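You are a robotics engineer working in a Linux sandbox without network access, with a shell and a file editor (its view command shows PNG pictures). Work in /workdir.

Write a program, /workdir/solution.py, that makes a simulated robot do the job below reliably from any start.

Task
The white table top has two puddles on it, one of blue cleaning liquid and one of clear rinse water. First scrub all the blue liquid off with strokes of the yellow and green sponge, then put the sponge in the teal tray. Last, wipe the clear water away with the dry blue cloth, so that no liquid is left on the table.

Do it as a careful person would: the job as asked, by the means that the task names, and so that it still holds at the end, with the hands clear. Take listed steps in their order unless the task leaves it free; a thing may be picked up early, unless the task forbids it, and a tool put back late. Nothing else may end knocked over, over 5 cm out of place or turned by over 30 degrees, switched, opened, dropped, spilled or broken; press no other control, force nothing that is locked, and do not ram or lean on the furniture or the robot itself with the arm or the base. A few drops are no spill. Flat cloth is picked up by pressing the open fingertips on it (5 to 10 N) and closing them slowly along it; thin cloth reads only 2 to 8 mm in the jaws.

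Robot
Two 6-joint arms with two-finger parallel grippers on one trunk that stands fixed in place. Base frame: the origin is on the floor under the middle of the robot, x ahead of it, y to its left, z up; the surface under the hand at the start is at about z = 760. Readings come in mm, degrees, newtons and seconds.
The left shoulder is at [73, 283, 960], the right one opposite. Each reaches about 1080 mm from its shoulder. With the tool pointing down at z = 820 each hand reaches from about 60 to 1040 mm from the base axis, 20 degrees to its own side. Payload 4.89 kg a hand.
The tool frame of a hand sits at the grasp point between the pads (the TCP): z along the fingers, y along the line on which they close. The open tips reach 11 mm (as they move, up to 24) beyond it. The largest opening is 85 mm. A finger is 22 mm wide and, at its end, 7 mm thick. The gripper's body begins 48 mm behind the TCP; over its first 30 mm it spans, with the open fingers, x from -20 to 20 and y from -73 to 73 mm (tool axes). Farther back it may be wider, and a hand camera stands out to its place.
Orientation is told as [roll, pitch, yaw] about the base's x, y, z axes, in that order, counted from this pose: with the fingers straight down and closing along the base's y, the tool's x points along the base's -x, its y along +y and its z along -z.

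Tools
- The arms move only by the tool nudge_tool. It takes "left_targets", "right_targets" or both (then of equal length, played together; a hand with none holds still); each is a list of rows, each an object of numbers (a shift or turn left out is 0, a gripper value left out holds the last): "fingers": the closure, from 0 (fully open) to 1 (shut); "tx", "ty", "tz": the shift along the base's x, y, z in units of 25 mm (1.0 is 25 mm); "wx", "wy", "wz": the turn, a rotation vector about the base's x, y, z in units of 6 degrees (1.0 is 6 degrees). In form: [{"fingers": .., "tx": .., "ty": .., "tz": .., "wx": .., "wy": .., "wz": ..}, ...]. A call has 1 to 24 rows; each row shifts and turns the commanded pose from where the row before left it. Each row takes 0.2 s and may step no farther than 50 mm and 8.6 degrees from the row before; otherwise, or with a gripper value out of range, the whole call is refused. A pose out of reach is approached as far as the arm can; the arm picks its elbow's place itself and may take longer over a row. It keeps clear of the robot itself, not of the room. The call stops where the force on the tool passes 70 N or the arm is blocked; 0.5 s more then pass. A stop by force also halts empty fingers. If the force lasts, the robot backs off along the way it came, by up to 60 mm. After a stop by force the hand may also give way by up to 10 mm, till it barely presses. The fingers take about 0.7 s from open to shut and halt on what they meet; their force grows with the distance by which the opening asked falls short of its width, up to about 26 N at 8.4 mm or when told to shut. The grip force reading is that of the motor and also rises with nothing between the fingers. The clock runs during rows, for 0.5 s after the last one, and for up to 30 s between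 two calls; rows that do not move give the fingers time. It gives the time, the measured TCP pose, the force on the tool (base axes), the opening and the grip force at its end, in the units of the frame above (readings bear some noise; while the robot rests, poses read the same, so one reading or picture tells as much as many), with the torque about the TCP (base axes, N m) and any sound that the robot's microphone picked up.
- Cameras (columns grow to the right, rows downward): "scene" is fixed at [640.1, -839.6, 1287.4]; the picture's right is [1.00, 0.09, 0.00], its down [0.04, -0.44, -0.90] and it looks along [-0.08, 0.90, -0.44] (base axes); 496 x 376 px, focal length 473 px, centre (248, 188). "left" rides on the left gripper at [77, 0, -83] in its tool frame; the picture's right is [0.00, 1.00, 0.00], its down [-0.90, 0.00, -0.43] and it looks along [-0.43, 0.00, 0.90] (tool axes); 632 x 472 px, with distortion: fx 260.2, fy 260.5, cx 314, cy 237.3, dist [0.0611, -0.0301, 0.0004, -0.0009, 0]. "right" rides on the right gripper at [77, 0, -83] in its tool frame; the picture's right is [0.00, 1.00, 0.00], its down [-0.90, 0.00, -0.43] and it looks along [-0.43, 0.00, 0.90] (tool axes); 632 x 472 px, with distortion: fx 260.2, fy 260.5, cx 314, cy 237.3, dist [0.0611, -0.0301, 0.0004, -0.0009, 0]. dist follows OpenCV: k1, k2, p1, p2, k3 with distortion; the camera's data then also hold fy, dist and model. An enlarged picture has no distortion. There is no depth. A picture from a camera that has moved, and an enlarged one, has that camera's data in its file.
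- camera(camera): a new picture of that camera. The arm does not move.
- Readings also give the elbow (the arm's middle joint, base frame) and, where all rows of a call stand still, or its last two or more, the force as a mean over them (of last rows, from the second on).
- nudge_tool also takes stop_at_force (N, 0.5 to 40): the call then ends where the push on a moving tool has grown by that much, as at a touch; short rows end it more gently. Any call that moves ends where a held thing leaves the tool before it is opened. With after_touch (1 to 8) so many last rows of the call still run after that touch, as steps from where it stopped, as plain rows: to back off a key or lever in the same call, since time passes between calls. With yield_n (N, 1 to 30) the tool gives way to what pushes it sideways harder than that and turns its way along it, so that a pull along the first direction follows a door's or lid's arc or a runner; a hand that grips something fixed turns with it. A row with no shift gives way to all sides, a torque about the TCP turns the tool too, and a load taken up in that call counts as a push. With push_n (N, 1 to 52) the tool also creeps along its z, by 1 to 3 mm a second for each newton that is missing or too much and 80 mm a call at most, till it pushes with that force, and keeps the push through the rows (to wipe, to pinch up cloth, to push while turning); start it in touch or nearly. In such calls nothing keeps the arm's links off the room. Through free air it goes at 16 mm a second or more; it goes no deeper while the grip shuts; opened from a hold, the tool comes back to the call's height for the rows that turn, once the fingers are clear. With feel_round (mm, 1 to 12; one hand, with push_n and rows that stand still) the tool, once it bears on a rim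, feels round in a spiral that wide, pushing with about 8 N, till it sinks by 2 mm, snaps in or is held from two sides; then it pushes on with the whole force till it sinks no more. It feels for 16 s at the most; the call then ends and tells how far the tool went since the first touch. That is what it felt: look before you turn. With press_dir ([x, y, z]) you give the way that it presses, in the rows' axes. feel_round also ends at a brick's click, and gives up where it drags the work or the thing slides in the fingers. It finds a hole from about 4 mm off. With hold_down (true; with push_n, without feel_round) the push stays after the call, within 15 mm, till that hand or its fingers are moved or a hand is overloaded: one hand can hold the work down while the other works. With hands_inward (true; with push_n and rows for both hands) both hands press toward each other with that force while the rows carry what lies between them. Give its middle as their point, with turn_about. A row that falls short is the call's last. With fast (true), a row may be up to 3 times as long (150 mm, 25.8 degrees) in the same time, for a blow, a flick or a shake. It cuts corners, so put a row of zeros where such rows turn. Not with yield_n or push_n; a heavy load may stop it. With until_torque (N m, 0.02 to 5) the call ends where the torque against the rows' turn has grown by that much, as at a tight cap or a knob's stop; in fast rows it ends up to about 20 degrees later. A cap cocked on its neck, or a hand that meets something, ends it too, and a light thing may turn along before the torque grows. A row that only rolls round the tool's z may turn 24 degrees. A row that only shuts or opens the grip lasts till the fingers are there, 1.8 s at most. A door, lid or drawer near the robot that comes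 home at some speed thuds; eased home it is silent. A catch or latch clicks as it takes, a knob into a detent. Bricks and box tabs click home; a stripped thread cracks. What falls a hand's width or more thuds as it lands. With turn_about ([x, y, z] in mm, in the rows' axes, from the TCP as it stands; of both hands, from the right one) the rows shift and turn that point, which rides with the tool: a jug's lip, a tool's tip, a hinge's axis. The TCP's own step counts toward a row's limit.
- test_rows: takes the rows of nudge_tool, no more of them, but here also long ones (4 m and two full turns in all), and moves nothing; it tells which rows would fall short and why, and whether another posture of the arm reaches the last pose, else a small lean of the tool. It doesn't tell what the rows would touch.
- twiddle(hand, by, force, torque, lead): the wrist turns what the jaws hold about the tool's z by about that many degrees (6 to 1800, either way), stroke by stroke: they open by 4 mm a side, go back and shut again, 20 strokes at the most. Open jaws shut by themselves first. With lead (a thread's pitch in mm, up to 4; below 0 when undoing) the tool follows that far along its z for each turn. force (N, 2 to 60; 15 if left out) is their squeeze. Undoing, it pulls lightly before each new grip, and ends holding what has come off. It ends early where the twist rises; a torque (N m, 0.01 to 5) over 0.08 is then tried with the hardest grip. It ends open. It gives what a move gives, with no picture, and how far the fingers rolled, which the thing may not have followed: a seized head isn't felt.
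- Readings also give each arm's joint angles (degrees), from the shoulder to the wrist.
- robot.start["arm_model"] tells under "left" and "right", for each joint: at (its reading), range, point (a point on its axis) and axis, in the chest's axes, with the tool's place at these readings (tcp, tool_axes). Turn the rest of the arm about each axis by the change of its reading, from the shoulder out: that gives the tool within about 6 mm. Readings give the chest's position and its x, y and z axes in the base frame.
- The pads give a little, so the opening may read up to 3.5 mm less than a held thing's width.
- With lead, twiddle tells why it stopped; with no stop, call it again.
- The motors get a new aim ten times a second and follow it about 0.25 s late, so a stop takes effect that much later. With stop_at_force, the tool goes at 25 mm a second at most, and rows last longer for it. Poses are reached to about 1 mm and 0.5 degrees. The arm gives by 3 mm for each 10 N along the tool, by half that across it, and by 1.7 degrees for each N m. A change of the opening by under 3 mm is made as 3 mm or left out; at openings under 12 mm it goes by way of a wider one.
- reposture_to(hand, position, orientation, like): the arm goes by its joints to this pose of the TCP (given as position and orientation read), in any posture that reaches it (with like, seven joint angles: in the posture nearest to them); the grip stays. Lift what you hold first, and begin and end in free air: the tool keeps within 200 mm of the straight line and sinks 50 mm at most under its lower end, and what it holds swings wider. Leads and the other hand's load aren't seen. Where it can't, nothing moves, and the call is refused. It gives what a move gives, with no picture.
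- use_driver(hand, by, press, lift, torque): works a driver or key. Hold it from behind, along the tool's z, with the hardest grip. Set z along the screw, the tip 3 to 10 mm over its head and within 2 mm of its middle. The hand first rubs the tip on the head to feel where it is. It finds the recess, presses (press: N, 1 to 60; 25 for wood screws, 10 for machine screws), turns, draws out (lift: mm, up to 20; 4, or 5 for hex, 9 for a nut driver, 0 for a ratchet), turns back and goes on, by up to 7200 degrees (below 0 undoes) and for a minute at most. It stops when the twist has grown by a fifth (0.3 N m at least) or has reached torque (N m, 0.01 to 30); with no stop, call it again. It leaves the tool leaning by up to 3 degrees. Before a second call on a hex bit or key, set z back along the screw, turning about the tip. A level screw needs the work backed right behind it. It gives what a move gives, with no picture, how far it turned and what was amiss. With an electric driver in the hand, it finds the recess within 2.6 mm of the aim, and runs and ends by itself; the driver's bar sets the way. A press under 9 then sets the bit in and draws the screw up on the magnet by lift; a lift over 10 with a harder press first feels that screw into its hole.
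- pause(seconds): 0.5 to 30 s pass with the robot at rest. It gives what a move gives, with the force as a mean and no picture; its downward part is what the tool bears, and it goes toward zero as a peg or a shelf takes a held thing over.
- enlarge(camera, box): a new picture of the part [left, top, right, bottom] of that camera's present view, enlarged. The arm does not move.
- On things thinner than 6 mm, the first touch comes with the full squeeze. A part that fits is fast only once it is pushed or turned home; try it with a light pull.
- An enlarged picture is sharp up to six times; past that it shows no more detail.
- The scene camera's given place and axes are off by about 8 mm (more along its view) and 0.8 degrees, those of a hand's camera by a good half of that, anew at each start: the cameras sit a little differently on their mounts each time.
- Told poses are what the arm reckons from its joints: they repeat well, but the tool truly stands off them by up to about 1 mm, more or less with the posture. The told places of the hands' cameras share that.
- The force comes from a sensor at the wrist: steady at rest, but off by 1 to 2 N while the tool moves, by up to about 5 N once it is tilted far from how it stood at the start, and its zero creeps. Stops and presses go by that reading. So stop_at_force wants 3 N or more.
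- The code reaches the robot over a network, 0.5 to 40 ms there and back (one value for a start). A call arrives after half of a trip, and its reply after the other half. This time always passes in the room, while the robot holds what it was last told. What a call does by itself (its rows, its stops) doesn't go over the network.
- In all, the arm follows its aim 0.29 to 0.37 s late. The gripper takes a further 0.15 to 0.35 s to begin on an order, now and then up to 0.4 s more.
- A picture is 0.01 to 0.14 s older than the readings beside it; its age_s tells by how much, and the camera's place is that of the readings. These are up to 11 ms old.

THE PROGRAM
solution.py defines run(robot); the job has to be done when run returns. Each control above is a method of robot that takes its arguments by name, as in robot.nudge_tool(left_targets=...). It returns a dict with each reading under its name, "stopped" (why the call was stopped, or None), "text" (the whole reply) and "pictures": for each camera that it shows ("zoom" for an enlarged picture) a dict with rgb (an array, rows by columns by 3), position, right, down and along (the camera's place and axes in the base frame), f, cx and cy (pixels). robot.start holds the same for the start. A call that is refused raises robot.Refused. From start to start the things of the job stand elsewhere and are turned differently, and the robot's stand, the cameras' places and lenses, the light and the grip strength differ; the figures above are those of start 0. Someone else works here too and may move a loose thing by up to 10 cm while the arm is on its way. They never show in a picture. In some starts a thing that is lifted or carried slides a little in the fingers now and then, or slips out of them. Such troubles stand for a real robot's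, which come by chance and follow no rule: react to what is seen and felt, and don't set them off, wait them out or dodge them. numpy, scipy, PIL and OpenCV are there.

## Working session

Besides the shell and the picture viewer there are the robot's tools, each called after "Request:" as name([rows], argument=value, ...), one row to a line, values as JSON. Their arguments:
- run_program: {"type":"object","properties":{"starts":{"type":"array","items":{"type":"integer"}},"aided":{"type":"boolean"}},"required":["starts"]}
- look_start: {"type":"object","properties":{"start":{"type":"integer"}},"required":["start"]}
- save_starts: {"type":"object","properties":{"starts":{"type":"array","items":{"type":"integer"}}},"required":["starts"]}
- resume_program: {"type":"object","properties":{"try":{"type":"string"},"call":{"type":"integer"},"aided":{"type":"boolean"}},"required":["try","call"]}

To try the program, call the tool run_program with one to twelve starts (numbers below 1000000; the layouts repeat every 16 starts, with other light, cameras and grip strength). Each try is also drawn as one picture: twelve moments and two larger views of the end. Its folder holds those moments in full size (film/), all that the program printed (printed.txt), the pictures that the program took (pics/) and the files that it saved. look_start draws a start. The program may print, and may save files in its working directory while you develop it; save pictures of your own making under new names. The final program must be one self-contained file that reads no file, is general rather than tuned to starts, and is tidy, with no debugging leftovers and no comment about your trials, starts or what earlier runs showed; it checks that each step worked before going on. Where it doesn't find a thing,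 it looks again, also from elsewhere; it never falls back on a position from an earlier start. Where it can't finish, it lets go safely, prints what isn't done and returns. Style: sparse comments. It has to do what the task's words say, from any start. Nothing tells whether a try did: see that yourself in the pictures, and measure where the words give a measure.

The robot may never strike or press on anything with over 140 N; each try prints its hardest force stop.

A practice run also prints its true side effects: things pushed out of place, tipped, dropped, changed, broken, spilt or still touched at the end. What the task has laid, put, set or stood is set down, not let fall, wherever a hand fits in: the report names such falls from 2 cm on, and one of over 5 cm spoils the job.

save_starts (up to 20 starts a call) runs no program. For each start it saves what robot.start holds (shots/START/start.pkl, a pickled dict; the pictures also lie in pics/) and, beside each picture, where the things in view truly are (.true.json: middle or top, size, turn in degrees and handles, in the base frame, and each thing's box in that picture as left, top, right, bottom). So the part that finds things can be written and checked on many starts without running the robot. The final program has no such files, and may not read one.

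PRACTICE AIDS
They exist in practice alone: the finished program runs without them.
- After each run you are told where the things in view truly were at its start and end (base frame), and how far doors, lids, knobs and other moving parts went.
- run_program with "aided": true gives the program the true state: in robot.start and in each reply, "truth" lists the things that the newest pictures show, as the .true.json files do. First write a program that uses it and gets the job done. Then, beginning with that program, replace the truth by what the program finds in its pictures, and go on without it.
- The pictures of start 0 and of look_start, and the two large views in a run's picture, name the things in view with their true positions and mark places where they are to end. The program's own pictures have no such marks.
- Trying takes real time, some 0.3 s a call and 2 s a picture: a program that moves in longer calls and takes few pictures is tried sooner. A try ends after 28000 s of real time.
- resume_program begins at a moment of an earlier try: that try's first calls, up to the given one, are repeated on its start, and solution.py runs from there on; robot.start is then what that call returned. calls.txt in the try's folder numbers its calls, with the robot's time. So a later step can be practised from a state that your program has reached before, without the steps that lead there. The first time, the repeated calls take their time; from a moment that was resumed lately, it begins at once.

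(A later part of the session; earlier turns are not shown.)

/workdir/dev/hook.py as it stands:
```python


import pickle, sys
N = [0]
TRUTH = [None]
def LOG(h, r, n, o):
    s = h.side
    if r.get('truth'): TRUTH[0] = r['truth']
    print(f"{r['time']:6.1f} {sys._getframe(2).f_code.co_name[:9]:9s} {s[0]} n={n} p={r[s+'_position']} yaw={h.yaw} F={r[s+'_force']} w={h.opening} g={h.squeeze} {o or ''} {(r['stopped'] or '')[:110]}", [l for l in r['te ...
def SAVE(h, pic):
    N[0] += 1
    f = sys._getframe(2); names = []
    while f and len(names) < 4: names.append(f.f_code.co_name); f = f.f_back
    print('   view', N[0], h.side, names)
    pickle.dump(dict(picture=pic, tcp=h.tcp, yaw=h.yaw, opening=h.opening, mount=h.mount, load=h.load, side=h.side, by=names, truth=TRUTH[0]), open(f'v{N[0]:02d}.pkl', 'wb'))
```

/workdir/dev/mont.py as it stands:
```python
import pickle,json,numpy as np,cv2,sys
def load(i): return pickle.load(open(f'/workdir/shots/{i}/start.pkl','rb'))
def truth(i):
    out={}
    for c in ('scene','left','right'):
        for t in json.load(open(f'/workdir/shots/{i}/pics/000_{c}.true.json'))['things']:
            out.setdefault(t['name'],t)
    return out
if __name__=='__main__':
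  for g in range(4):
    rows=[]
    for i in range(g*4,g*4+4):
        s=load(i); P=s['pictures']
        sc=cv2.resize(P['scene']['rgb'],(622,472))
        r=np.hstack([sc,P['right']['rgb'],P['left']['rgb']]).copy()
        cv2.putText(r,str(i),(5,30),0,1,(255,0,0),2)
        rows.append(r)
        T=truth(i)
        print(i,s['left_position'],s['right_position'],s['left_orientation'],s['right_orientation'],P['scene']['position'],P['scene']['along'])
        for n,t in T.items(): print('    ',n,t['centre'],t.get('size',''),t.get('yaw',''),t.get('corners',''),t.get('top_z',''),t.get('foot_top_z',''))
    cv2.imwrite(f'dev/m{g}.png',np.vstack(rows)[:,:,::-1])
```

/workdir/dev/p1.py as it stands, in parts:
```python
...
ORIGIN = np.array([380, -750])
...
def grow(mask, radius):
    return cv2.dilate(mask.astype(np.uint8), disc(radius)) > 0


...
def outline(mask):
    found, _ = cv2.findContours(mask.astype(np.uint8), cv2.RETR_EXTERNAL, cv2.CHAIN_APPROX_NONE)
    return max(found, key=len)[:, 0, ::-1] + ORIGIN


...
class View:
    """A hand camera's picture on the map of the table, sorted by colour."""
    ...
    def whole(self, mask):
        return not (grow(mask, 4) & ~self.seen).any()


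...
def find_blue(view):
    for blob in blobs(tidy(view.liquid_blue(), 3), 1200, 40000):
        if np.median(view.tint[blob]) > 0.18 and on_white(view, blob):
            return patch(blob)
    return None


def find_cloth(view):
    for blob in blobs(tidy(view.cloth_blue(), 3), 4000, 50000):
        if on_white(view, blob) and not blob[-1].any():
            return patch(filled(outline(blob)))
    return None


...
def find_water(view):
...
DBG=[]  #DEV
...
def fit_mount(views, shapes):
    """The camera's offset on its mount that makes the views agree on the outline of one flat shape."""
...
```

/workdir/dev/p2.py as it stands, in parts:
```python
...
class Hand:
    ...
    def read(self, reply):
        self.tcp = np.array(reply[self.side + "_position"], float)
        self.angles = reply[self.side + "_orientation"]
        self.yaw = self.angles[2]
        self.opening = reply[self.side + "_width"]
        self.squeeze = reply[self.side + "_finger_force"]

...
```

```bash
cd /workdir/dev; python3 - <<'E'
s=open('hook.py').read()
s=s.replace("import pickle, sys","import pickle, sys\ndef NOTE(*a):\n    with open('log.txt','a') as f: print(*a,file=f)")
s=s.replace("    print(f\"{r","    NOTE(f\"{r").replace("    print('   view'","    NOTE('   view'")
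open('hook.py','w').write(s)
E
cat > t3.py <<'E'
from t1 import *
import p1,glob
def lv(d,n,mount=None):
    r=pickle.load(open(f'{d}/v{n:02d}.pkl','rb'))
    return View(r['picture'],r['tcp'],r['yaw'],r['opening'],r['mount'] if mount is None else mount,r['load']=='sponge')
if __name__=='__main__':
  W=[]
  for d in sorted(glob.glob('../runs/008_start*')):
    i=int(d.split('start')[1]); T=truth(i); c=np.array(T['microfibre cloth']['centre']); off=c[:2]-[898,325]
    vs=[lv(d,n) for n in (1,2,3,4)]; bs=[find_blue(v) for v in vs]
    t0=time.time(); m=fit_mount(vs,[outline(b.mask).astype(float) for b in bs]); print(i,p1.DBG[-1],[v.whole(b.mask) for v,b in zip(vs,bs)],round(time.time()-t0,1))
    for mm in (np.zeros(6),m):
        o=[]
        for n,f,k in ((1,find_sponge,'sponge'),(5,find_sponge,'sponge'),(6,find_sponge,'sponge'),(1,find_tray,'printed tray'),(7,find_tray,'printed tray')):
            r=f(lv(d,n,mm)); o.append(None if r is None else (r.centre-T[k]['centre'][:2]).round(1).tolist())
        print('    ',o)
    o=[]
    for n in (8,9):
        v=lv(d,n); p1.DBG.clear(); r=find_water(v); o.append((r and (r.centre-off-[655,345]).round().tolist(),[round(float(a),3) for a,b,c in p1.DBG[:1]]))
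    im=np.clip(np.exp(v.log)*190,0,255).astype('u1')
    if r: im[grow(r.mask,1)&~r.mask]=(255,0,0)
    a,b=(off+[655,345]-ORIGIN).astype(int); W.append(im[a-100:a+100,b-100:b+100])
    for n in (8,10,11):
        v=lv(d,n); r=find_cloth(v); o.append(r and ((r.centre-c[:2]).round().tolist(),int(r.mask.sum()),v.whole(r.mask)))
    print('    ',o)
  cv2.imwrite('t.png',np.hstack(W)[:,:,::-1])
E
python3 t3.py
```

```text
16 ('mount', array([-0.42,  0.18, -0.72,  1.4 , -0.04,  1.2 ]), np.float64(0.2980614591329719)) [False, True, True, True] 0.2
     [[-5.0, 1.0], [-1.5, 3.6], [-3.2, 3.5], [-0.8, -2.2], [3.0, 3.2]]
     [[-0.2, -0.3], [-0.2, 0.5], [-1.0, 0.6], [1.5, 0.9], [1.1, 0.2]]
     [([2.0, 2.0], [0.06]), ([1.0, 4.0], [0.043]), ([10.0, -16.0], 24738, False), ([10.0, -1.0], 32170, True), ([5.0, 0.0], 30103, False)]
22 ('mount', array([-0.34, -0.27, -0.09, -0.21,  0.21, -0.  ]), np.float64(0.22953530647315976)) [True, True, True, True] 0.1
     [[-0.3, 2.1], [2.0, 1.6], [1.3, 2.1], [0.8, 0.3], [0.6, 1.8]]
     [[-2.1, -0.1], [-0.0, 0.7], [-0.9, 1.3], [-0.7, -1.8], [-0.7, -0.1]]
     [([-8.0, 3.0], [0.05]), ([-9.0, 5.0], [0.038]), ([4.0, -18.0], 25112, False), ([0.0, -0.0], 31567, True), ([-4.0, 0.0], 29756, False)]
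28 ('mount', array([ 0.69,  0.64, -1.71, -1.86,  0.06,  0.13]), np.float64(0.27906840669326194)) [True, True, True, True] 0.1
     [[2.5, -2.1], [2.9, -1.7], [-1.3, -2.3], [1.2, -7.9], [3.6, -1.8]]
     [[-1.0, 0.0], [-0.4, -0.1], [-1.3, 0.5], [-2.1, -1.8], [0.1, -0.1]]
     [([-6.0, 9.0], [0.056]), ([-7.0, 9.0], [0.042]), ([8.0, 3.0], 33057, False), ([3.0, 5.0], 33143, True), ([-1.0, 4.0], 32114, False)]
38 ('mount', array([ 1.21,  0.32, -0.91,  0.6 , -0.5 ,  0.19]), np.float64(0.29784988025250203)) [True, True, True, True] 0.1
     [[-3.5, -9.3], [-3.3, -4.6], [-5.1, -3.5], [-0.1, -10.5], [-0.3, -6.5]]
     [[-0.8, -1.3], [0.4, -0.3], [-0.3, 0.2], [0.6, -2.2], [0.5, -0.8]]
     [(None, [0.044]), ([-5.0, 3.0], [0.044]), ([8.0, -19.0], 26644, False), ([4.0, -3.0], 32749, True), ([-1.0, -1.0], 31242, False)]
48 ('mount', array([-0.89,  0.57,  1.64, -0.2 ,  0.42,  1.71]), np.float64(0.2775547928858654)) [False, True, True, True] 0.2
     [[-2.4, 5.0], [-0.7, 6.6], [-0.0, 5.6], [2.4, 11.4], [5.6, 3.8]]
     [[-1.0, -0.3], [-0.1, 0.4], [-0.6, 1.2], [-2.7, -2.9], [0.7, -0.1]]
     [([-8.0, 9.0], [0.06]), ([-7.0, 9.0], [0.042]), ([1.0, -12.0], 23815, False), ([2.0, 6.0], 31857, True), ([-2.0, 5.0], 30164, False)]
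5 ('mount', array([ 0.29, -0.67,  1.03, -0.68,  0.22, -0.32]), np.float64(0.2831717583018709)) [False, True, True, True] 0.2
     [[3.7, -2.7], [-1.5, -3.2], [-1.5, -3.4], [2.9, -0.2], [1.4, -3.7]]
     [[-2.6, -1.3], [0.1, -0.7], [0.9, 0.6], [-2.2, -3.6], [-0.9, -1.6]]
     [([-5.0, 3.0], [0.051]), ([-6.0, 4.0], [0.043]), ([5.0, 0.0], 31123, False), ([4.0, -1.0], 32561, True), ([1.0, -0.0], 30307, False)]
6 ('mount', array([ 0.38,  0.17, -3.42, -0.78,  0.08,  0.  ]), np.float64(0.27741528908985863)) [True, True, True, True] 0.1
     [[0.6, -5.4], [2.7, -1.5], None, [6.9, -9.7], [3.7, -0.4]]
     [[-1.8, -0.1], [-0.4, 1.4], [-1.0, 1.4], [-0.4, -1.2], [-0.8, 0.3]]
     [([-4.0, 3.0], [0.05]), ([-7.0, 1.0], [0.036]), ([15.0, -19.0], 26909, False), ([6.0, -2.0], 33977, True), ([1.0, -1.0], 32848, False)]
62 ('mount', array([ 0.56,  0.03, -0.22,  0.17,  0.77,  0.51]), np.float64(0.24559616632610826)) [True, True, True, True] 0.1
     [[-1.7, 0.7], [-1.5, -0.3], [-1.9, -0.2], [-0.8, 0.2], [-0.6, 0.2]]
     [[-1.2, 0.6], [-0.9, 0.3], [-1.0, 0.9], [-1.1, 0.1], [0.2, 0.2]]
     [([-9.0, 8.0], [0.057]), (None, [0.035]), ([6.0, 5.0], 33046, False), ([1.0, 4.0], 33495, True), ([-3.0, 3.0], 32513, False)]
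```

View /workdir/dev/t.png

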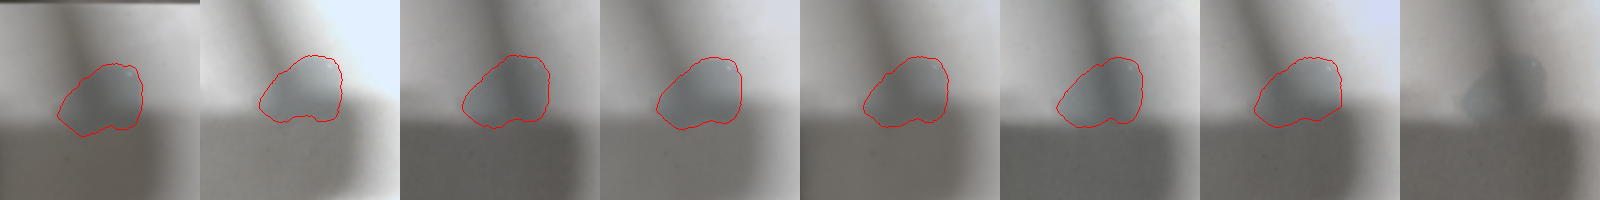

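```bash
cd /workdir; ls; ls dev runs; cat dev/p1.py
```

```text
dev
pics
runs
shots
solution.py
start0
dev:
c1.py
e1.py
e2.py
e3.py
e4.py
hook.py
lib0.py
m0.png
m1.png
m2.png
m3.png
mont.py
o.png
o1.py
p1.py
p2.py
sh.py
t.png
t1.py
t2.py
t3.py
v.py

runs:
002_start0
003_start0
004_start4
008_start16
008_start22
008_start28
008_start38
008_start48
008_start5
008_start6
008_start62
"""Scrub off the blue liquid, put the sponge in the tray, wipe up the water with the cloth."""
from collections import namedtuple

import cv2
import numpy as np
from scipy.optimize import least_squares
from scipy.spatial import cKDTree
from scipy.spatial.transform import Rotation

TABLE = 760.0
SPONGE = (94.0, 66.0, 32.0)
TRAY = (120.0, 90.0, 22.0)

# Pictures are laid flat on a map of the table: rows along x, columns along y, 1 mm a cell.
ORIGIN = np.array([380, -750])
GRID = np.dstack(np.mgrid[0:720, 0:1500]).astype(np.float32) + ORIGIN.astype(np.float32)

Box = namedtuple("Box", "centre yaw misfit")
Patch = namedtuple("Patch", "centre mask")


def heading(yaw):
    return np.array([np.cos(np.radians(yaw)), np.sin(np.radians(yaw))])


def across(yaw):
    return heading(yaw + 90)


def half_turn(yaw):
    return (yaw + 90) % 180 - 90


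def corners(centre, yaw, size):
    signs = np.array([[1, 1], [1, -1], [-1, -1], [-1, 1]]) / 2
    return centre + signs * size[:2] @ np.array([heading(yaw), across(yaw)])


def disc(radius):
    return cv2.getStructuringElement(cv2.MORPH_ELLIPSE, (2 * radius + 1,) * 2)


def grow(mask, radius):
    return cv2.dilate(mask.astype(np.uint8), disc(radius)) > 0


def tidy(mask, radius):
    return cv2.morphologyEx(mask.astype(np.uint8), cv2.MORPH_OPEN, disc(radius)) > 0


def blobs(mask, least, most=np.inf):
    _, labels, stats, _ = cv2.connectedComponentsWithStats(mask.astype(np.uint8))
    areas = stats[:, cv2.CC_STAT_AREA]
    return [labels == i for i in np.argsort(-areas) if i and least <= areas[i] <= most]


def outline(mask):
    found, _ = cv2.findContours(mask.astype(np.uint8), cv2.RETR_EXTERNAL, cv2.CHAIN_APPROX_NONE)
    return max(found, key=len)[:, 0, ::-1] + ORIGIN


def filled(polygon):
    cells = np.round(polygon - ORIGIN)[:, ::-1].astype(np.int32)
    return cv2.fillPoly(np.zeros(GRID.shape[:2], np.uint8), [cells], 1) > 0


def hull_of(mask):
    return filled(cv2.convexHull(outline(mask).astype(np.int32))[:, 0])


def at(layer, points):
    cells = np.clip(np.round(points - ORIGIN).astype(int), 0, np.array(layer.shape[:2]) - 1)
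    return layer[cells[..., 0], cells[..., 1]]


def patch(mask):
    return Patch(GRID[mask].mean(0, dtype=float), mask)


def camera_pose(picture, mount):
    """Place and axes of a camera that sits off its told mount by a shift and a turn."""
    axes = np.array([picture["right"], picture["down"], picture["along"]])
    return picture["position"] + mount[:3] @ axes, Rotation.from_rotvec(mount[3:]).as_matrix() @ axes


class View:
    """A hand camera's picture on the map of the table, sorted by colour."""

    def __init__(self, picture, tcp, yaw, opening, mount, with_sponge=False):
        self.picture, self.tcp, self.yaw = picture, tcp, yaw
        self.place, self.axes = camera_pose(picture, mount)
        u, v = self.pixels(np.dstack([GRID, np.full(GRID.shape[:2], TABLE, np.float32)]))
        rgb = cv2.remap(picture["rgb"].astype(np.float32), u, v, cv2.INTER_LINEAR, borderMode=cv2.BORDER_REPLICATE)
        self.seen = cv2.remap(self.unhidden(opening), u, v, cv2.INTER_NEAREST) > 0
        self.log = np.log(cv2.GaussianBlur(rgb, (0, 0), 1.2) / self.white(rgb) + 0.01)
        red, green, blue = self.log.transpose(2, 0, 1)
        self.light = np.exp(green)
        self.warmth = red - green
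        self.shade = 0.6 * red + 0.3 * green + 0.1 * blue
        self.tint = np.hypot(green - red, blue - green)
        self.hue = np.degrees(np.arctan2(blue - green, green - red))
        self.load = tidy(self.coloured(-115, -24, 0.3), 3) if with_sponge else None
        if with_sponge:
            self.seen &= ~grow(self.load, 5)

    def pixels(self, points):
        pic = self.picture
        ray = (points - self.place.astype(np.float32)) @ self.axes.T.astype(np.float32)
        depth = np.maximum(ray[..., 2], 1)
        x, y = ray[..., 0] / depth, ray[..., 1] / depth
        k1, k2, p1, p2, k3 = map(float, pic.get("dist", np.zeros(5)))
        r2 = np.minimum(x * x + y * y, 2.6)
        gain = 1 + r2 * (k1 + r2 * (k2 + r2 * k3))
        x, y = np.clip(x, -3, 3), np.clip(y, -3, 3)
        u = pic["f"] * (x * gain + 2 * p1 * x * y + p2 * (r2 + 2 * x * x)) + pic["cx"]
        v = pic.get("fy", pic["f"]) * (y * gain + p1 * (r2 + 2 * y * y) + 2 * p2 * x * y) + pic["cy"]
        return u.astype(np.float32), v.astype(np.float32)

    def unhidden(self, opening):
        free = np.zeros(self.picture["rgb"].shape[:2], np.uint8)
        free[2:-2, 2:-2] = 1
        gap, tip = opening / 2, 30 - opening * 0.14
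        finger = [(gap - 5, -tip), (gap + 14, -tip), (gap - 8, 25), (gap + 38, 25), (gap - 25, 48), (80, 48)]
        body = [(-80, 42), (80, 42), (-80, 70), (80, 70)]
        for part in (finger, [(-y, z) for y, z in finger], body):
            points = [self.tcp + np.r_[x * heading(self.yaw) + y * across(self.yaw), z]
                      for y, z in part for x in (-18, 18)]
            hull = cv2.convexHull(np.column_stack(self.pixels(np.array(points))).astype(np.int32))
            cv2.fillConvexPoly(free, hull, 0)
        return free

    def white(self, rgb):
        cells = rgb[::4, ::4][self.seen[::4, ::4]]
        cells = cells[cells.min(1) > 0.6 * cells.max(1)]
        unclipped = cells[cells.max(1) < 250]
        cells = unclipped if len(unclipped) > 0.1 * len(cells) else cells
        if len(cells) < 10:
            return np.full(3, 200, np.float32)
        level = cells.mean(1)
        low, high = np.percentile(level, [60, 95])
        return np.median(cells[(level >= low) & (level <= high)], 0)

    def coloured(self, first, last, tint):
        return self.seen & (self.hue > first) & (self.hue <= last) & (self.tint > tint)

    def green(self):
        return self.coloured(-72, -24, 0.3)

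    def yellow(self):
        return self.coloured(-110, -72, 0.5) & (self.warmth < 0.24)

    def teal(self):
        return self.coloured(-27, 16, 0.2)

    def cloth_blue(self):
        return self.coloured(42, 80, 0.42)

    def liquid_blue(self):
        mask = self.coloured(12, 55, 0.13) & (self.tint < 0.45) & (self.light > 0.2)
        return mask & ~grow(tidy(self.teal() | self.cloth_blue(), 2), 4)

    def things(self):
        return tidy(self.seen & ((self.tint > 0.45) | (self.light < 0.2)), 2)

    def on_plane(self, points, z, source=TABLE):
        """Where the lines of sight through points at height source meet the height z."""
        return self.place[:2] + (points - self.place[:2]) * (self.place[2] - z) / (self.place[2] - source)

    def whole(self, mask):
        return not (grow(mask, 4) & ~self.seen).any()


def fit_box(view, blob, size, low, high):
    """Pose of an upright box between two heights whose silhouette best matches the blob."""
    edge = outline(blob)
    edge = edge[~at(grow(~view.seen, 3), edge)][::3]
    if len(edge) < 30:
        return None

    def silhouette(pose):
        base = corners(pose[:2], pose[2], np.array(size))
        points = np.vstack([view.on_plane(base, TABLE, z) for z in (low, high)])
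        return points[cv2.convexHull(points.astype(np.float32), returnPoints=False)[:, 0]]

    def gaps(pose):
        hull = silhouette(pose)
        side = np.roll(hull, -1, 0) - hull
        normal = np.column_stack([side[:, 1], -side[:, 0]]) / np.linalg.norm(side, axis=1, keepdims=True)
        return np.r_[(edge @ normal.T - (hull * normal).sum(1)).max(1) - pose[3], pose[3]]

    middle = view.on_plane(patch(blob).centre, (low + high) / 2)
    best = min((least_squares(gaps, [*middle, yaw, 0], loss="soft_l1", max_nfev=40) for yaw in (0, 45, 90, 135)),
               key=lambda fit: fit.cost)
    shape = filled(silhouette(best.x))
    misfit = np.abs(best.fun).mean()
    if misfit > 3.5 or abs(best.x[3]) > 6 or (shape & view.seen).sum() < 0.7 * shape.sum():
        return None
    return Box(best.x[:2], half_turn(best.x[2]), misfit)


def best_box(view, mask, size, low, high):
    footprint = size[0] * size[1]
    fits = [fit_box(view, hull_of(blob) & view.seen, size, low, high)
            for blob in blobs(mask, 0.25 * footprint, 4 * footprint)[:4]]
    return min(filter(None, fits), key=lambda box: box.misfit, default=None)


def find_sponge(view):
    top = TABLE + SPONGE[2]
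    return (best_box(view, tidy(view.green(), 3), SPONGE, top - 6, top)
            or best_box(view, tidy(view.green() | view.yellow(), 3), SPONGE, TABLE, top))


def find_tray(view):
    teal = tidy(view.teal(), 1)
    mask = ~grow(~grow(teal, 5), 5)
    return best_box(view, mask, TRAY, TABLE, TABLE + TRAY[2])


def on_white(view, blob):
    ring = grow(blob, 12) & ~grow(blob, 6) & view.seen
    return (ring.any() and view.things()[ring].mean() < 0.45
            and np.median(view.light[ring]) > max(0.33, 1.08 * np.median(view.light[blob])))


def find_blue(view):
    for blob in blobs(tidy(view.liquid_blue(), 3), 1200, 40000):
        if np.median(view.tint[blob]) > 0.18 and on_white(view, blob):
            return patch(blob)
    return None


def find_cloth(view):
    for blob in blobs(tidy(view.cloth_blue(), 3), 4000, 50000):
        if on_white(view, blob) and not blob[-1].any():
            return patch(filled(outline(blob)))
    return None


def bare_table(view):
    """Cells away from things, strong colours and hard edges, where only clear water makes a step."""
    hard = cv2.morphologyEx(view.shade, cv2.MORPH_GRADIENT, disc(2)) > 0.2
    _, labels, stats, _ = cv2.connectedComponentsWithStats(hard.astype(np.uint8))
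    hard &= (stats[:, cv2.CC_STAT_AREA] > 150)[labels]
    strong = (view.tint > 0.4) | (view.light < 0.24) | view.coloured(-60, 80, 0.2)
    return view.seen & ~grow(hard | tidy(strong, 2), 8)


def crispest_loop(shade, bare, centre):
    """The closed line round centre along which the table steps most sharply from dark to light."""
    radii, angles = np.arange(2, 100), np.radians(np.arange(0, 360, 3))
    spokes = np.column_stack([np.cos(angles), np.sin(angles)])
    points = centre + radii[None, :, None] * spokes[:, None]
    # This filter answers to a step, but not to the even slope of a shadow.
    half = np.array([0, 1, 1, 1, 0, 0, 0, 0, 0]) / 3 - np.array([0, 0, 0, 0, 0, 0, 1, 1, 1]) / 9
    gain = cv2.filter2D(cv2.blur(at(shade, points), (1, 3)), -1, np.r_[-half[::-1], 0, half][None])
    gain = np.clip(gain, -0.05, 0.07)
    gain[np.cumsum(~at(bare, points), axis=1) > 0] = -0.07
    gain, radii = gain[:, 8:], radii[8:]

    count, span = len(angles), np.arange(len(radii))
    total, trail = np.zeros(len(radii)), []
    moves = np.arange(-4, 5)
    sources = np.clip(span + moves[:, None], 0, len(radii) - 1)
    for row in np.vstack([gain] * 2):
        options = total[sources] - 0.002 * moves[:, None] ** 2
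        trail.append(sources[options.argmax(0), span])
        total = options.max(0) + row
    path = [total.argmax()]
    for back in trail[:0:-1]:
        path.append(back[path[-1]])
    path = np.roll(path[::-1][count // 2:count // 2 + count], count // 2)
    return centre + radii[path, None] * spokes, gain[np.arange(count), path].mean()


def find_water(view):
    bare = bare_table(view)
    weight = bare[::4, ::4].astype(np.float32)
    room = cv2.distanceTransform(np.pad(weight, 1).astype(np.uint8), cv2.DIST_L2, 3)[1:-1, 1:-1] > 7

    def smooth(layer, sigma):
        return cv2.GaussianBlur(layer * weight, (0, 0), sigma) / (cv2.GaussianBlur(weight, (0, 0), sigma) + 1e-6)

    seeds = []
    for layer in (-view.shade, -view.warmth):
        layer = cv2.blur(layer, (4, 4))[::4, ::4]
        bump = np.where(room, smooth(layer, 4) - smooth(layer, 9), -1).astype(np.float32)
        peaks = (bump == cv2.dilate(bump, disc(6))) & (bump > 0)
        seeds += list(GRID[::4, ::4][peaks][np.argsort(-bump[peaks])[:10]])
    loops = sorted((crispest_loop(view.shade, bare, seed) for seed in seeds), key=lambda loop: -loop[1])[:5]
    loops = [crispest_loop(view.shade, bare, patch(filled(line)).centre) for line, _ in loops]
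    for line, crispness in sorted(loops, key=lambda loop: -loop[1]):
        blob = filled(line)
        DBG.append((crispness, blob.sum(), patch(blob).centre))  #DEV
        if crispness > 0.035 and blob.sum() > 1200:
            return patch(blob)
    return None
DBG=[]  #DEV


def blue_left(view, region):
    return sum(blobs(tidy(view.liquid_blue() & (view.tint > 0.15), 1) & region, 8), np.zeros_like(region)) > 0


def water_left(view, region):
    def above_median(layer, gain):
        level = np.clip(layer * gain + 200, 0, 255).astype(np.uint8)
        return (level.astype(float) - cv2.medianBlur(level, 61)) / gain

    darker, warmer = -above_median(view.shade, 160), above_median(view.warmth, 160)
    table = blobs(bare_table(view) & region, 1)[:1]
    spots = blobs(tidy(darker > 0.06, 1) & table[0], 30) if table else []
    DBG.append([(int(s.sum()), round(darker[s].mean(), 3), round(warmer[s].mean(), 3)) for s in spots])  #DEV
    return sum((spot for spot in spots if warmer[spot].mean() < -0.005), np.zeros_like(region)) > 0


def fit_mount(views, shapes):
    """The camera's offset on its mount that makes the views agree on the outline of one flat shape."""
    rays = [(np.column_stack([line, np.full(len(line), TABLE)]) - view.place) @ view.axes.T
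            for view, line in zip(views, shapes)]
    spread = np.r_[[4.0] * 3, [np.radians(0.45)] * 3]

    def disagreement(scaled):
        lines = []
        for view, ray in zip(views, rays):
            place, axes = camera_pose(view.picture, scaled * spread)
            way = ray @ axes
            lines.append(place[:2] + way[:, :2] * (TABLE - place[2]) / way[:, 2:])
        gaps = []
        for i, line in enumerate(lines):
            tree = cKDTree(line)
            along = np.roll(line, -4, 0) - np.roll(line, 4, 0)
            normal = along[:, ::-1] * [1, -1] / (np.linalg.norm(along, axis=1, keepdims=True) + 1e-6)
            for other in lines[:i]:
                near = tree.query(other[::6])[1]
                gaps.append(((other[::6] - line[near]) * normal[near]).sum(1))
        return np.r_[np.concatenate(gaps), scaled]

    fit = least_squares(disagreement, np.zeros(6), loss="soft_l1", f_scale=0.7, diff_step=None, max_nfev=60)
    DBG.append(('mount', fit.x.round(2), np.median(np.abs(fit.fun))))  #DEV
    return fit.x * spread if np.median(np.abs(fit.fun)) < 1.2 else None
```

```bash
cd /workdir; cat dev/p2.py; echo ------; cat dev/hook.py; echo ------; cat dev/t3.py; echo -----; cat dev/sh.py; echo ----; cat dev/mont.py
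```

```text
class Unfinished(Exception):
    """A step could not be done."""


class Lost(Exception):
    """The tool is no longer held well."""


class Hand:
    def __init__(self, robot, side):
        self.robot, self.side = robot, side
        self.outward = 1 if side == "left" else -1
        self.mount = np.zeros(6)
        self.load = None
        self.read(robot.start)

    def read(self, reply):
        self.tcp = np.array(reply[self.side + "_position"], float)
        self.angles = reply[self.side + "_orientation"]
        self.yaw = self.angles[2]
        self.opening = reply[self.side + "_width"]
        self.squeeze = reply[self.side + "_finger_force"]

    def nudge(self, rows, **options):
        for first in range(0, len(rows), 24):
            reply = self.robot.nudge_tool(**{self.side + "_targets": rows[first:first + 24]}, **options)
            self.read(reply)
            LOG(self, reply, len(rows), options)  #DEV
            if self.load and not self.holding():
                raise Lost
            if reply["stopped"]:
                return reply["stopped"]
        return None

    def holding(self):
        return self.squeeze > 1.5 if self.load == "sponge" else self.opening > 1.5

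    def rows(self, points, step, yaw=None):
        """Rows through the points; the turn to an upright tool at yaw is spread over the longest leg."""
        legs = np.diff([self.tcp, *points], axis=0)
        turn = np.zeros(3)
        if yaw is not None:
            lean = Rotation.from_euler("z", self.yaw, degrees=True) * Rotation.from_euler(
                "xyz", self.angles, degrees=True).inv()
            turn = lean.as_rotvec(degrees=True) + [0, 0, yaw - self.yaw]
        rows, widest = [], np.linalg.norm(legs[:, :2], axis=1).argmax()
        for i, leg in enumerate(legs):
            spin = turn * (i == widest)
            count = int(np.ceil(max(np.linalg.norm(leg) / step, np.linalg.norm(spin) / 8)))
            values = np.r_[leg / 25, spin / 6] / max(count, 1)
            rows += [dict(zip(("tx", "ty", "tz", "wx", "wy", "wz"), values.tolist()))] * count
        return rows

    def go(self, xy, z, yaw=0.0, step=40):
        """Rise first and sink last, unless the whole way is well above the table."""
        goal = np.r_[xy, z]
        for _ in range(3):
            top = max(z, self.tcp[2])
            way = [goal] if min(z, self.tcp[2]) > TABLE + 120 else [np.r_[self.tcp[:2], top], np.r_[xy, top], goal]
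            self.nudge(self.rows(way, step, yaw) + [{}])
            if np.linalg.norm(self.tcp - goal) < 8 and abs(self.yaw - yaw) < 4:
                return
        raise Unfinished(f"the {self.side} hand cannot get to {goal.round()}")

    def rise(self, z, step=25):
        if z > self.tcp[2]:
            self.nudge(self.rows([np.r_[self.tcp[:2], z]], step))

    def lower(self, z, force=4):
        """Sink to z or until something is touched; tells whether it was."""
        return bool(self.nudge(self.rows([np.r_[self.tcp[:2], z]], 4), stop_at_force=force))

    def set_opening(self, width, rows=1, **options):
        closures = np.linspace(1 - self.opening / 85, 1 - width / 85, rows + 1)[1:].clip(0, 1)
        self.nudge([{"fingers": closure} for closure in closures.tolist()] + [{}, {}], **options)

    def nearest_yaw(self, yaw):
        """Of the two ways to line up with a box, the one that turns the wrist least."""
        return min((y for y in (yaw - 180, yaw, yaw + 180) if abs(y) <= 110), key=lambda y: abs(y - self.yaw))

    def view(self, picture):
        SAVE(self, picture)  #DEV
        return View(picture, self.tcp, self.yaw, self.opening, self.mount, self.load == "sponge")

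    def look(self):
        return self.view(self.robot.camera(camera=self.side)["pictures"][self.side])

    def look_at(self, xy, height, yaw=0.0):
        """Bring xy to the middle of the part of the picture that the hand leaves free."""
        ahead = 77 - (0 if self.load else 0.18) * (height + 83)
        self.go(xy + ahead * heading(yaw), TABLE + height, yaw)
        return self.look()

    def park(self):
        self.go([470, 400 * self.outward], TABLE + 290)
------


import pickle, sys
def NOTE(*a):
    with open('log.txt','a') as f: print(*a,file=f)
N = [0]
TRUTH = [None]
def LOG(h, r, n, o):
    s = h.side
    if r.get('truth'): TRUTH[0] = r['truth']
    NOTE(f"{r['time']:6.1f} {sys._getframe(2).f_code.co_name[:9]:9s} {s[0]} n={n} p={r[s+'_position']} yaw={h.yaw} F={r[s+'_force']} w={h.opening} g={h.squeeze} {o or ''} {(r['stopped'] or '')[:110]}", [l for l in r['text'].split(chr(10)) if 'sound' in l or 'hear' in l] or '')
def SAVE(h, pic):
    N[0] += 1
    f = sys._getframe(2); names = []
    while f and len(names) < 4: names.append(f.f_code.co_name); f = f.f_back
    NOTE('   view', N[0], h.side, names)
    pickle.dump(dict(picture=pic, tcp=h.tcp, yaw=h.yaw, opening=h.opening, mount=h.mount, load=h.load, side=h.side, by=names, truth=TRUTH[0]), open(f'v{N[0]:02d}.pkl', 'wb'))
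------
from t1 import *
import p1,glob
def lv(d,n,mount=None):
    r=pickle.load(open(f'{d}/v{n:02d}.pkl','rb'))
    return View(r['picture'],r['tcp'],r['yaw'],r['opening'],r['mount'] if mount is None else mount,r['load']=='sponge')
if __name__=='__main__':
  W=[]
  for d in sorted(glob.glob('../runs/008_start*')):
    i=int(d.split('start')[1]); T=truth(i); c=np.array(T['microfibre cloth']['centre']); off=c[:2]-[898,325]
    vs=[lv(d,n) for n in (1,2,3,4)]; bs=[find_blue(v) for v in vs]
    t0=time.time(); m=fit_mount(vs,[outline(b.mask).astype(float) for b in bs]); print(i,p1.DBG[-1],[v.whole(b.mask) for v,b in zip(vs,bs)],round(time.time()-t0,1))
    for mm in (np.zeros(6),m):
        o=[]
        for n,f,k in ((1,find_sponge,'sponge'),(5,find_sponge,'sponge'),(6,find_sponge,'sponge'),(1,find_tray,'printed tray'),(7,find_tray,'printed tray')):
            r=f(lv(d,n,mm)); o.append(None if r is None else (r.centre-T[k]['centre'][:2]).round(1).tolist())
        print('    ',o)
    o=[]
    for n in (8,9):
        v=lv(d,n); p1.DBG.clear(); r=find_water(v); o.append((r and (r.centre-off-[655,345]).round().tolist(),[round(float(a),3) for a,b,c in p1.DBG[:1]]))
    im=np.clip(np.exp(v.log)*190,0,255).astype('u1')
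    if r: im[grow(r.mask,1)&~r.mask]=(255,0,0)
    a,b=(off+[655,345]-ORIGIN).astype(int); W.append(im[a-100:a+100,b-100:b+100])
    for n in (8,10,11):
        v=lv(d,n); r=find_cloth(v); o.append(r and ((r.centre-c[:2]).round().tolist(),int(r.mask.sum()),v.whole(r.mask)))
    print('    ',o)
  cv2.imwrite('t.png',np.hstack(W)[:,:,::-1])
-----
from t1 import *
def paint(v):
    im=np.clip(np.exp(v.log)*190,0,255).astype('u1'); im[~v.seen]//=3
    m=im//2
    for k,c in ((v.green(),(0,255,0)),(v.yellow(),(255,255,0)),(v.teal(),(0,255,255)),(v.cloth_blue(),(0,0,255)),(v.liquid_blue(),(255,0,255))): m[k]=c
    return im,m
if __name__=='__main__':
    rows=[np.hstack(paint(mk(load(i),c))) for i,c in ((5,'left'),(6,'right'),(32,'left'))]
    cv2.imwrite('t.png',cv2.resize(np.vstack(rows),None,fx=.5,fy=.5,interpolation=cv2.INTER_AREA)[:,:,::-1])
----
import pickle,json,numpy as np,cv2,sys
def load(i): return pickle.load(open(f'/workdir/shots/{i}/start.pkl','rb'))
def truth(i):
    out={}
    for c in ('scene','left','right'):
        for t in json.load(open(f'/workdir/shots/{i}/pics/000_{c}.true.json'))['things']:
            out.setdefault(t['name'],t)
    return out
if __name__=='__main__':
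  for g in range(4):
    rows=[]
    for i in range(g*4,g*4+4):
        s=load(i); P=s['pictures']
        sc=cv2.resize(P['scene']['rgb'],(622,472))
        r=np.hstack([sc,P['right']['rgb'],P['left']['rgb']]).copy()
        cv2.putText(r,str(i),(5,30),0,1,(255,0,0),2)
        rows.append(r)
        T=truth(i)
        print(i,s['left_position'],s['right_position'],s['left_orientation'],s['right_orientation'],P['scene']['position'],P['scene']['along'])
        for n,t in T.items(): print('    ',n,t['centre'],t.get('size',''),t.get('yaw',''),t.get('corners',''),t.get('top_z',''),t.get('foot_top_z',''))
    cv2.imwrite(f'dev/m{g}.png',np.vstack(rows)[:,:,::-1])
```

View /workdir/start0/pics/000_scene.png

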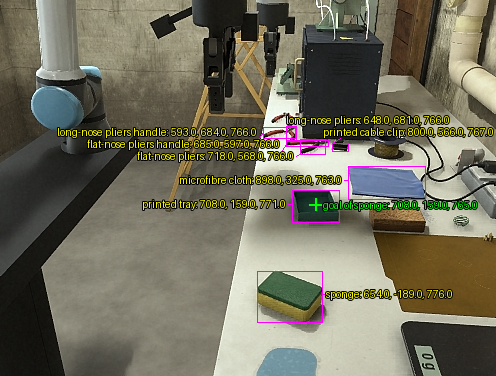

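```bash
cd /workdir/dev; cat e3.py; echo; echo ----; cat t1.py | head -40; ls ../runs/004_start4 ../runs/004_start4/*; python3 -c "
from mont import *
for i in range(16):
    T=truth(i)
    print(i,{n:(t['centre'][:2],t.get('yaw')) for n,t in T.items() if n in('sponge','printed tray','microfibre cloth')})
print(json.dumps(truth(0),indent=0)[:3000].replace(chr(10),' '))
"
```

```text
def run(robot):
    r=R(robot); h='left'
    def cl(n):
        r.pic('scene',n); t=thing(r.r.camera(camera=h),'microfibre cloth'); print('   cloth',t['centre'],t['own_corners'],t['top_z'],t['lies_open'])
    x,y,_=thing(robot.start,'microfibre cloth')['centre']
    wx,wy=553,395
    r.go(h,[wx+50,wy,940],0,tag='look'); r.pic(h,'s0')
    r.go(h,[x,y,800],0,f=0.25,tag='over')
    r.go(h,[x,y,770],step=3,tag='touch',stop_at_force=4)
    r.call(h,[{}]*3,'press',push_n=7)
    r.call(h,[{'fingers':float(f)} for f in np.linspace(0.3,1,14)]+[{}]*2,'pinch',push_n=7)
    cl('c0')
    z=r.pos(h)[2]
    r.go(h,[x,y,z+25],step=10,tag='lift'); cl('c1')
    r.go(h,[wx,wy,z+25],step=20,tag='drag'); cl('c2')
    r.go(h,[wx,wy,z-10],step=3,tag='touch',stop_at_force=4)
    r.path(h,[[wx-30,wy],[wx+30,wy],[wx,wy]],step=10,push_n=5,tag='stroke'); cl('c3')
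    r.go(h,[wx,wy,z+25],step=10,tag='lift')
    r.go(h,[x,y,z+25],step=20,tag='drag'); cl('c4')
    r.go(h,[x,y,z+3],step=10,tag='down')
    r.call(h,[{'fingers':float(f)} for f in np.linspace(0.9,0.25,6)],'open')
    r.go(h,[x,y,880],tag='up'); cl('c5')
    r.go(h,[wx+50,wy,940],0,tag='look'); r.pic(h,'s1')

----
from mont import *
from p1 import *
import time
def mk(s,c): return View(s['pictures'][c],np.array(s[c+'_position']),s[c+'_orientation'][2],s[c+'_width'],np.zeros(6))
def syaw(t):
    c=np.array(t['corners'])[:,:2]; e=max([c[1]-c[0],c[2]-c[1]],key=np.linalg.norm); return np.degrees(np.arctan2(e[1],e[0]))
if __name__=='__main__':
  E={k:[] for k in 'stbc'}
  t0=time.time()
  for i in range(76):
    s=load(i);T=truth(i); c=np.array(T['microfibre cloth']['centre']); off=c[:2]-[898,325]
    for cam in ('right','left'):
        v=mk(s,cam)
        for k,f,tr,yw in (('s',find_sponge,T['sponge']['centre'],syaw(T['sponge'])),('t',find_tray,T['printed tray']['centre'],T['printed tray']['yaw']),('b',find_blue,off+[660,-345],0),('c',find_cloth,c,0)):
            r=f(v); vis=at(v.seen,np.array(tr[:2])+np.array([[0,0],[50,50],[-50,50],[50,-50],[-50,-50]])).all()
            if r is None:
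                if vis: print(i,cam,k,'MISSED')
                continue
            e=r.centre-tr[:2]; ey=half_turn(r.yaw-yw) if k in 'st' else 0
            if np.linalg.norm(e)>25 and (vis or np.linalg.norm(e)>90) or abs(ey)>6: print(i,cam,k,'ERR',np.round(e),round(ey),vis)
            elif vis: E[k].append([*e,ey,r.misfit if k in 'st' else len(r.points)])
  for k,e in E.items(): e=np.array(e); print(k,len(e),'mean',e.mean(0).round(1),'sd',e.std(0).round(1),'max',np.abs(e).max(0).round(1))
  print(time.time()-t0)
../runs/004_start4/c0.pkl
../runs/004_start4/c1.pkl
../runs/004_start4/c2.pkl
../runs/004_start4/c3.pkl
../runs/004_start4/c4.pkl
../runs/004_start4/c5.pkl
../runs/004_start4/calls.txt
../runs/004_start4/film.png
../runs/004_start4/printed.txt
../runs/004_start4/s0.pkl
../runs/004_start4/s1.pkl
../runs/004_start4/solution.py

../runs/004_start4:
c0.pkl
c1.pkl
c2.pkl
c3.pkl
c4.pkl
c5.pkl
calls.txt
film
film.png
pics
printed.txt
s0.pkl
s1.pkl
solution.py

../runs/004_start4/film:
00_0s.png
01_6s.png
02_17s.png
03_17s.png
04_19s.png
05_23s.png
06_29s.png
07_29s.png
08_33s.png
09_39s.png
10_39s.png
11_41s.png

../runs/004_start4/pics:
000_left.json
000_left.png
000_right.json
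000_right.png
000_scene.json
000_scene.png
002_left.json
002_left.png
009_scene.json
009_scene.png
010_left.json
010_left.png
012_scene.json
012_scene.png
013_left.json
013_left.png
015_scene.json
015_scene.png
016_left.json
016_left.png
020_scene.json
020_scene.png
021_left.json
021_left.png
024_scene.json
024_scene.png
025_left.json
025_left.png
030_scene.json
030_scene.png
031_left.json
031_left.png
033_left.json
033_left.png
0 {'sponge': ([654.0, -189.0], None), 'printed tray': ([708.0, 159.0], 96.0), 'microfibre cloth': ([898.0, 325.0], None)}
1 {'sponge': ([760.0, -301.0], None), 'printed tray': ([602.0, 44.0], 165.0), 'microfibre cloth': ([898.0, 375.0], None)}
2 {'sponge': ([570.0, -232.0], None), 'printed tray': ([691.0, -4.0], 94.0), 'microfibre cloth': ([848.0, 325.0], None)}
3 {'sponge': ([635.0, -179.0], None), 'printed tray': ([691.0, 173.0], 56.0), 'microfibre cloth': ([848.0, 375.0], None)}
4 {'sponge': ([551.0, -186.0], None), 'printed tray': ([537.0, 61.0], 169.0), 'microfibre cloth': ([798.0, 375.0], None)}
5 {'sponge': ([703.0, -270.0], None), 'printed tray': ([677.0, -7.0], 155.0), 'microfibre cloth': ([898.0, 275.0], None)}
6 {'sponge': ([639.0, -107.0], None), 'printed tray': ([499.0, -24.0], -172.0), 'microfibre cloth': ([798.0, 325.0], None)}
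7 {'sponge': ([630.0, -232.0], None), 'printed tray': ([646.0, 7.0], -124.0), 'microfibre cloth': ([848.0, 325.0], None)}
8 {'sponge': ([691.0, -230.0], None), 'printed tray': ([705.0, -93.0], 87.0), 'microfibre cloth': ([848.0, 275.0], None)}
9 {'sponge': ([599.0, -91.0], None), 'printed tray': ([557.0, 54.0], -47.0), 'microfibre cloth': ([848.0, 325.0], None)}
10 {'sponge': ([720.0, -137.0], None), 'printed tray': ([614.0, 7.0], 40.0), 'microfibre cloth': ([848.0, 325.0], None)}
11 {'sponge': ([566.0, -201.0], None), 'printed tray': ([608.0, -18.0], 99.0), 'microfibre cloth': ([798.0, 275.0], None)}
12 {'sponge': ([593.0, -239.0], None), 'printed tray': ([691.0, 50.0], -165.0), 'microfibre cloth': ([848.0, 275.0], None)}
13 {'sponge': ([623.0, -185.0], None), 'printed tray': ([671.0, 43.0], 107.0), 'microfibre cloth': ([848.0, 325.0], None)}
14 {'sponge': ([580.0, -256.0], None), 'printed tray': ([638.0, -63.0], -57.0), 'microfibre cloth': ([848.0, 275.0], None)}
15 {'sponge': ([530.0, -215.0], None), 'printed tray': ([558.0, 79.0], 102.0), 'microfibre cloth': ([798.0, 325.0], None)}
{ "sponge": { "name": "sponge", "centre": [ 654.0, -189.0, 776.0 ], "corners": [ [ 708.0, -183.0, 763.0 ], [ 628.0, -142.0, 763.0 ], [ 600.0, -195.0, 763.0 ], [ 680.0, -236.0, 789.0 ] ], "top_z": 792.0, "box": [ 257, 271, 322, 322 ] }, "printed tray": { "name": "printed tray", "centre": [ 708.0, 159.0, 771.0 ], "size": [ 120.0, 90.0, 22.0 ], "yaw": 96.0, "tilt": 0, "foot_top_z": [ 760.0, 782.0 ], "box": [ 292, 190, 339, 222 ] }, "microfibre cloth": { "name": "microfibre cloth", "centre": [ 898.0, 325.0, 763.0 ], "corners": [ [ 987.0, 410.0, 763.0 ], [ 811.0, 419.0, 763.0 ], [ 805.0, 243.0, 763.0 ], [ 980.0, 236.0, 764.0 ] ], "top_z": 771.0, "own_corners": [ [ 811.0, 419.0, 763.0 ], [ 805.0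, 243.0, 763.0 ], [ 980.0, 236.0, 764.0 ], [ 987.0, 410.0, 763.0 ] ], "lies_open": 1.0, "box": [ 348, 166, 425, 199 ] }, "flat-nose pliers": { "name": "flat-nose pliers", "centre": [ 718.0, 568.0, 766.0 ], "size": [ 114.0, 81.0, 13.0 ], "yaw": -90.0, "tilt": 0, "foot_top_z": [ 760.0, 773.0 ], "box": [ 300, 139, 325, 154 ] }, "flat-nose pliers handle": { "name": "flat-nose pliers handle", "centre": [ 685.0, 597.0, 766.0 ], "moves": "turns", "axis": [ 0.0, 0.0, 1.0 ], "pivot": [ 742.0, 605.0, 766.0 ], "now": -0.0, "shut_open": [ 0.0, 28.0 ], "box": [ 286, 140, 328, 146 ] }, "printed cable clip": { "name": "printed cable clip", "centre": [ 800.0, 566.0, 767.0 ], "size": [ 48.0, 22.0, 14.0 ], "yaw": -10.0, "tilt": 0, "foot_top_z": [ 760.0, 774.0 ], "box": [ 332, 143, 348, 151 ] }, "long-nose pliers": { "name": "long-nose pliers", "centre": [ 648.0, 681.0, 766.0 ], "size": [ 140.0, 34.0, 13.0 ], "yaw": -90.0, "tilt": 0, "foot_top_z": [ 760.0, 773.0 ], "box": [ 286, 126, 296, 141 ] }, "long-nose pliers handle": { "name": "long-nose pliers handle", "centre": [ 593.0, 684.0, 766.0 ], "moves": "turns", "axis": [ 0.0, 0.0, 1.0 ], "pivot": [ 639.0, 715.0, 766.0 ], "now": -0.0, "shut_open": [ 0.0, 28.0 ], "box": [ 263, 127, 295, 138 ] } }
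```

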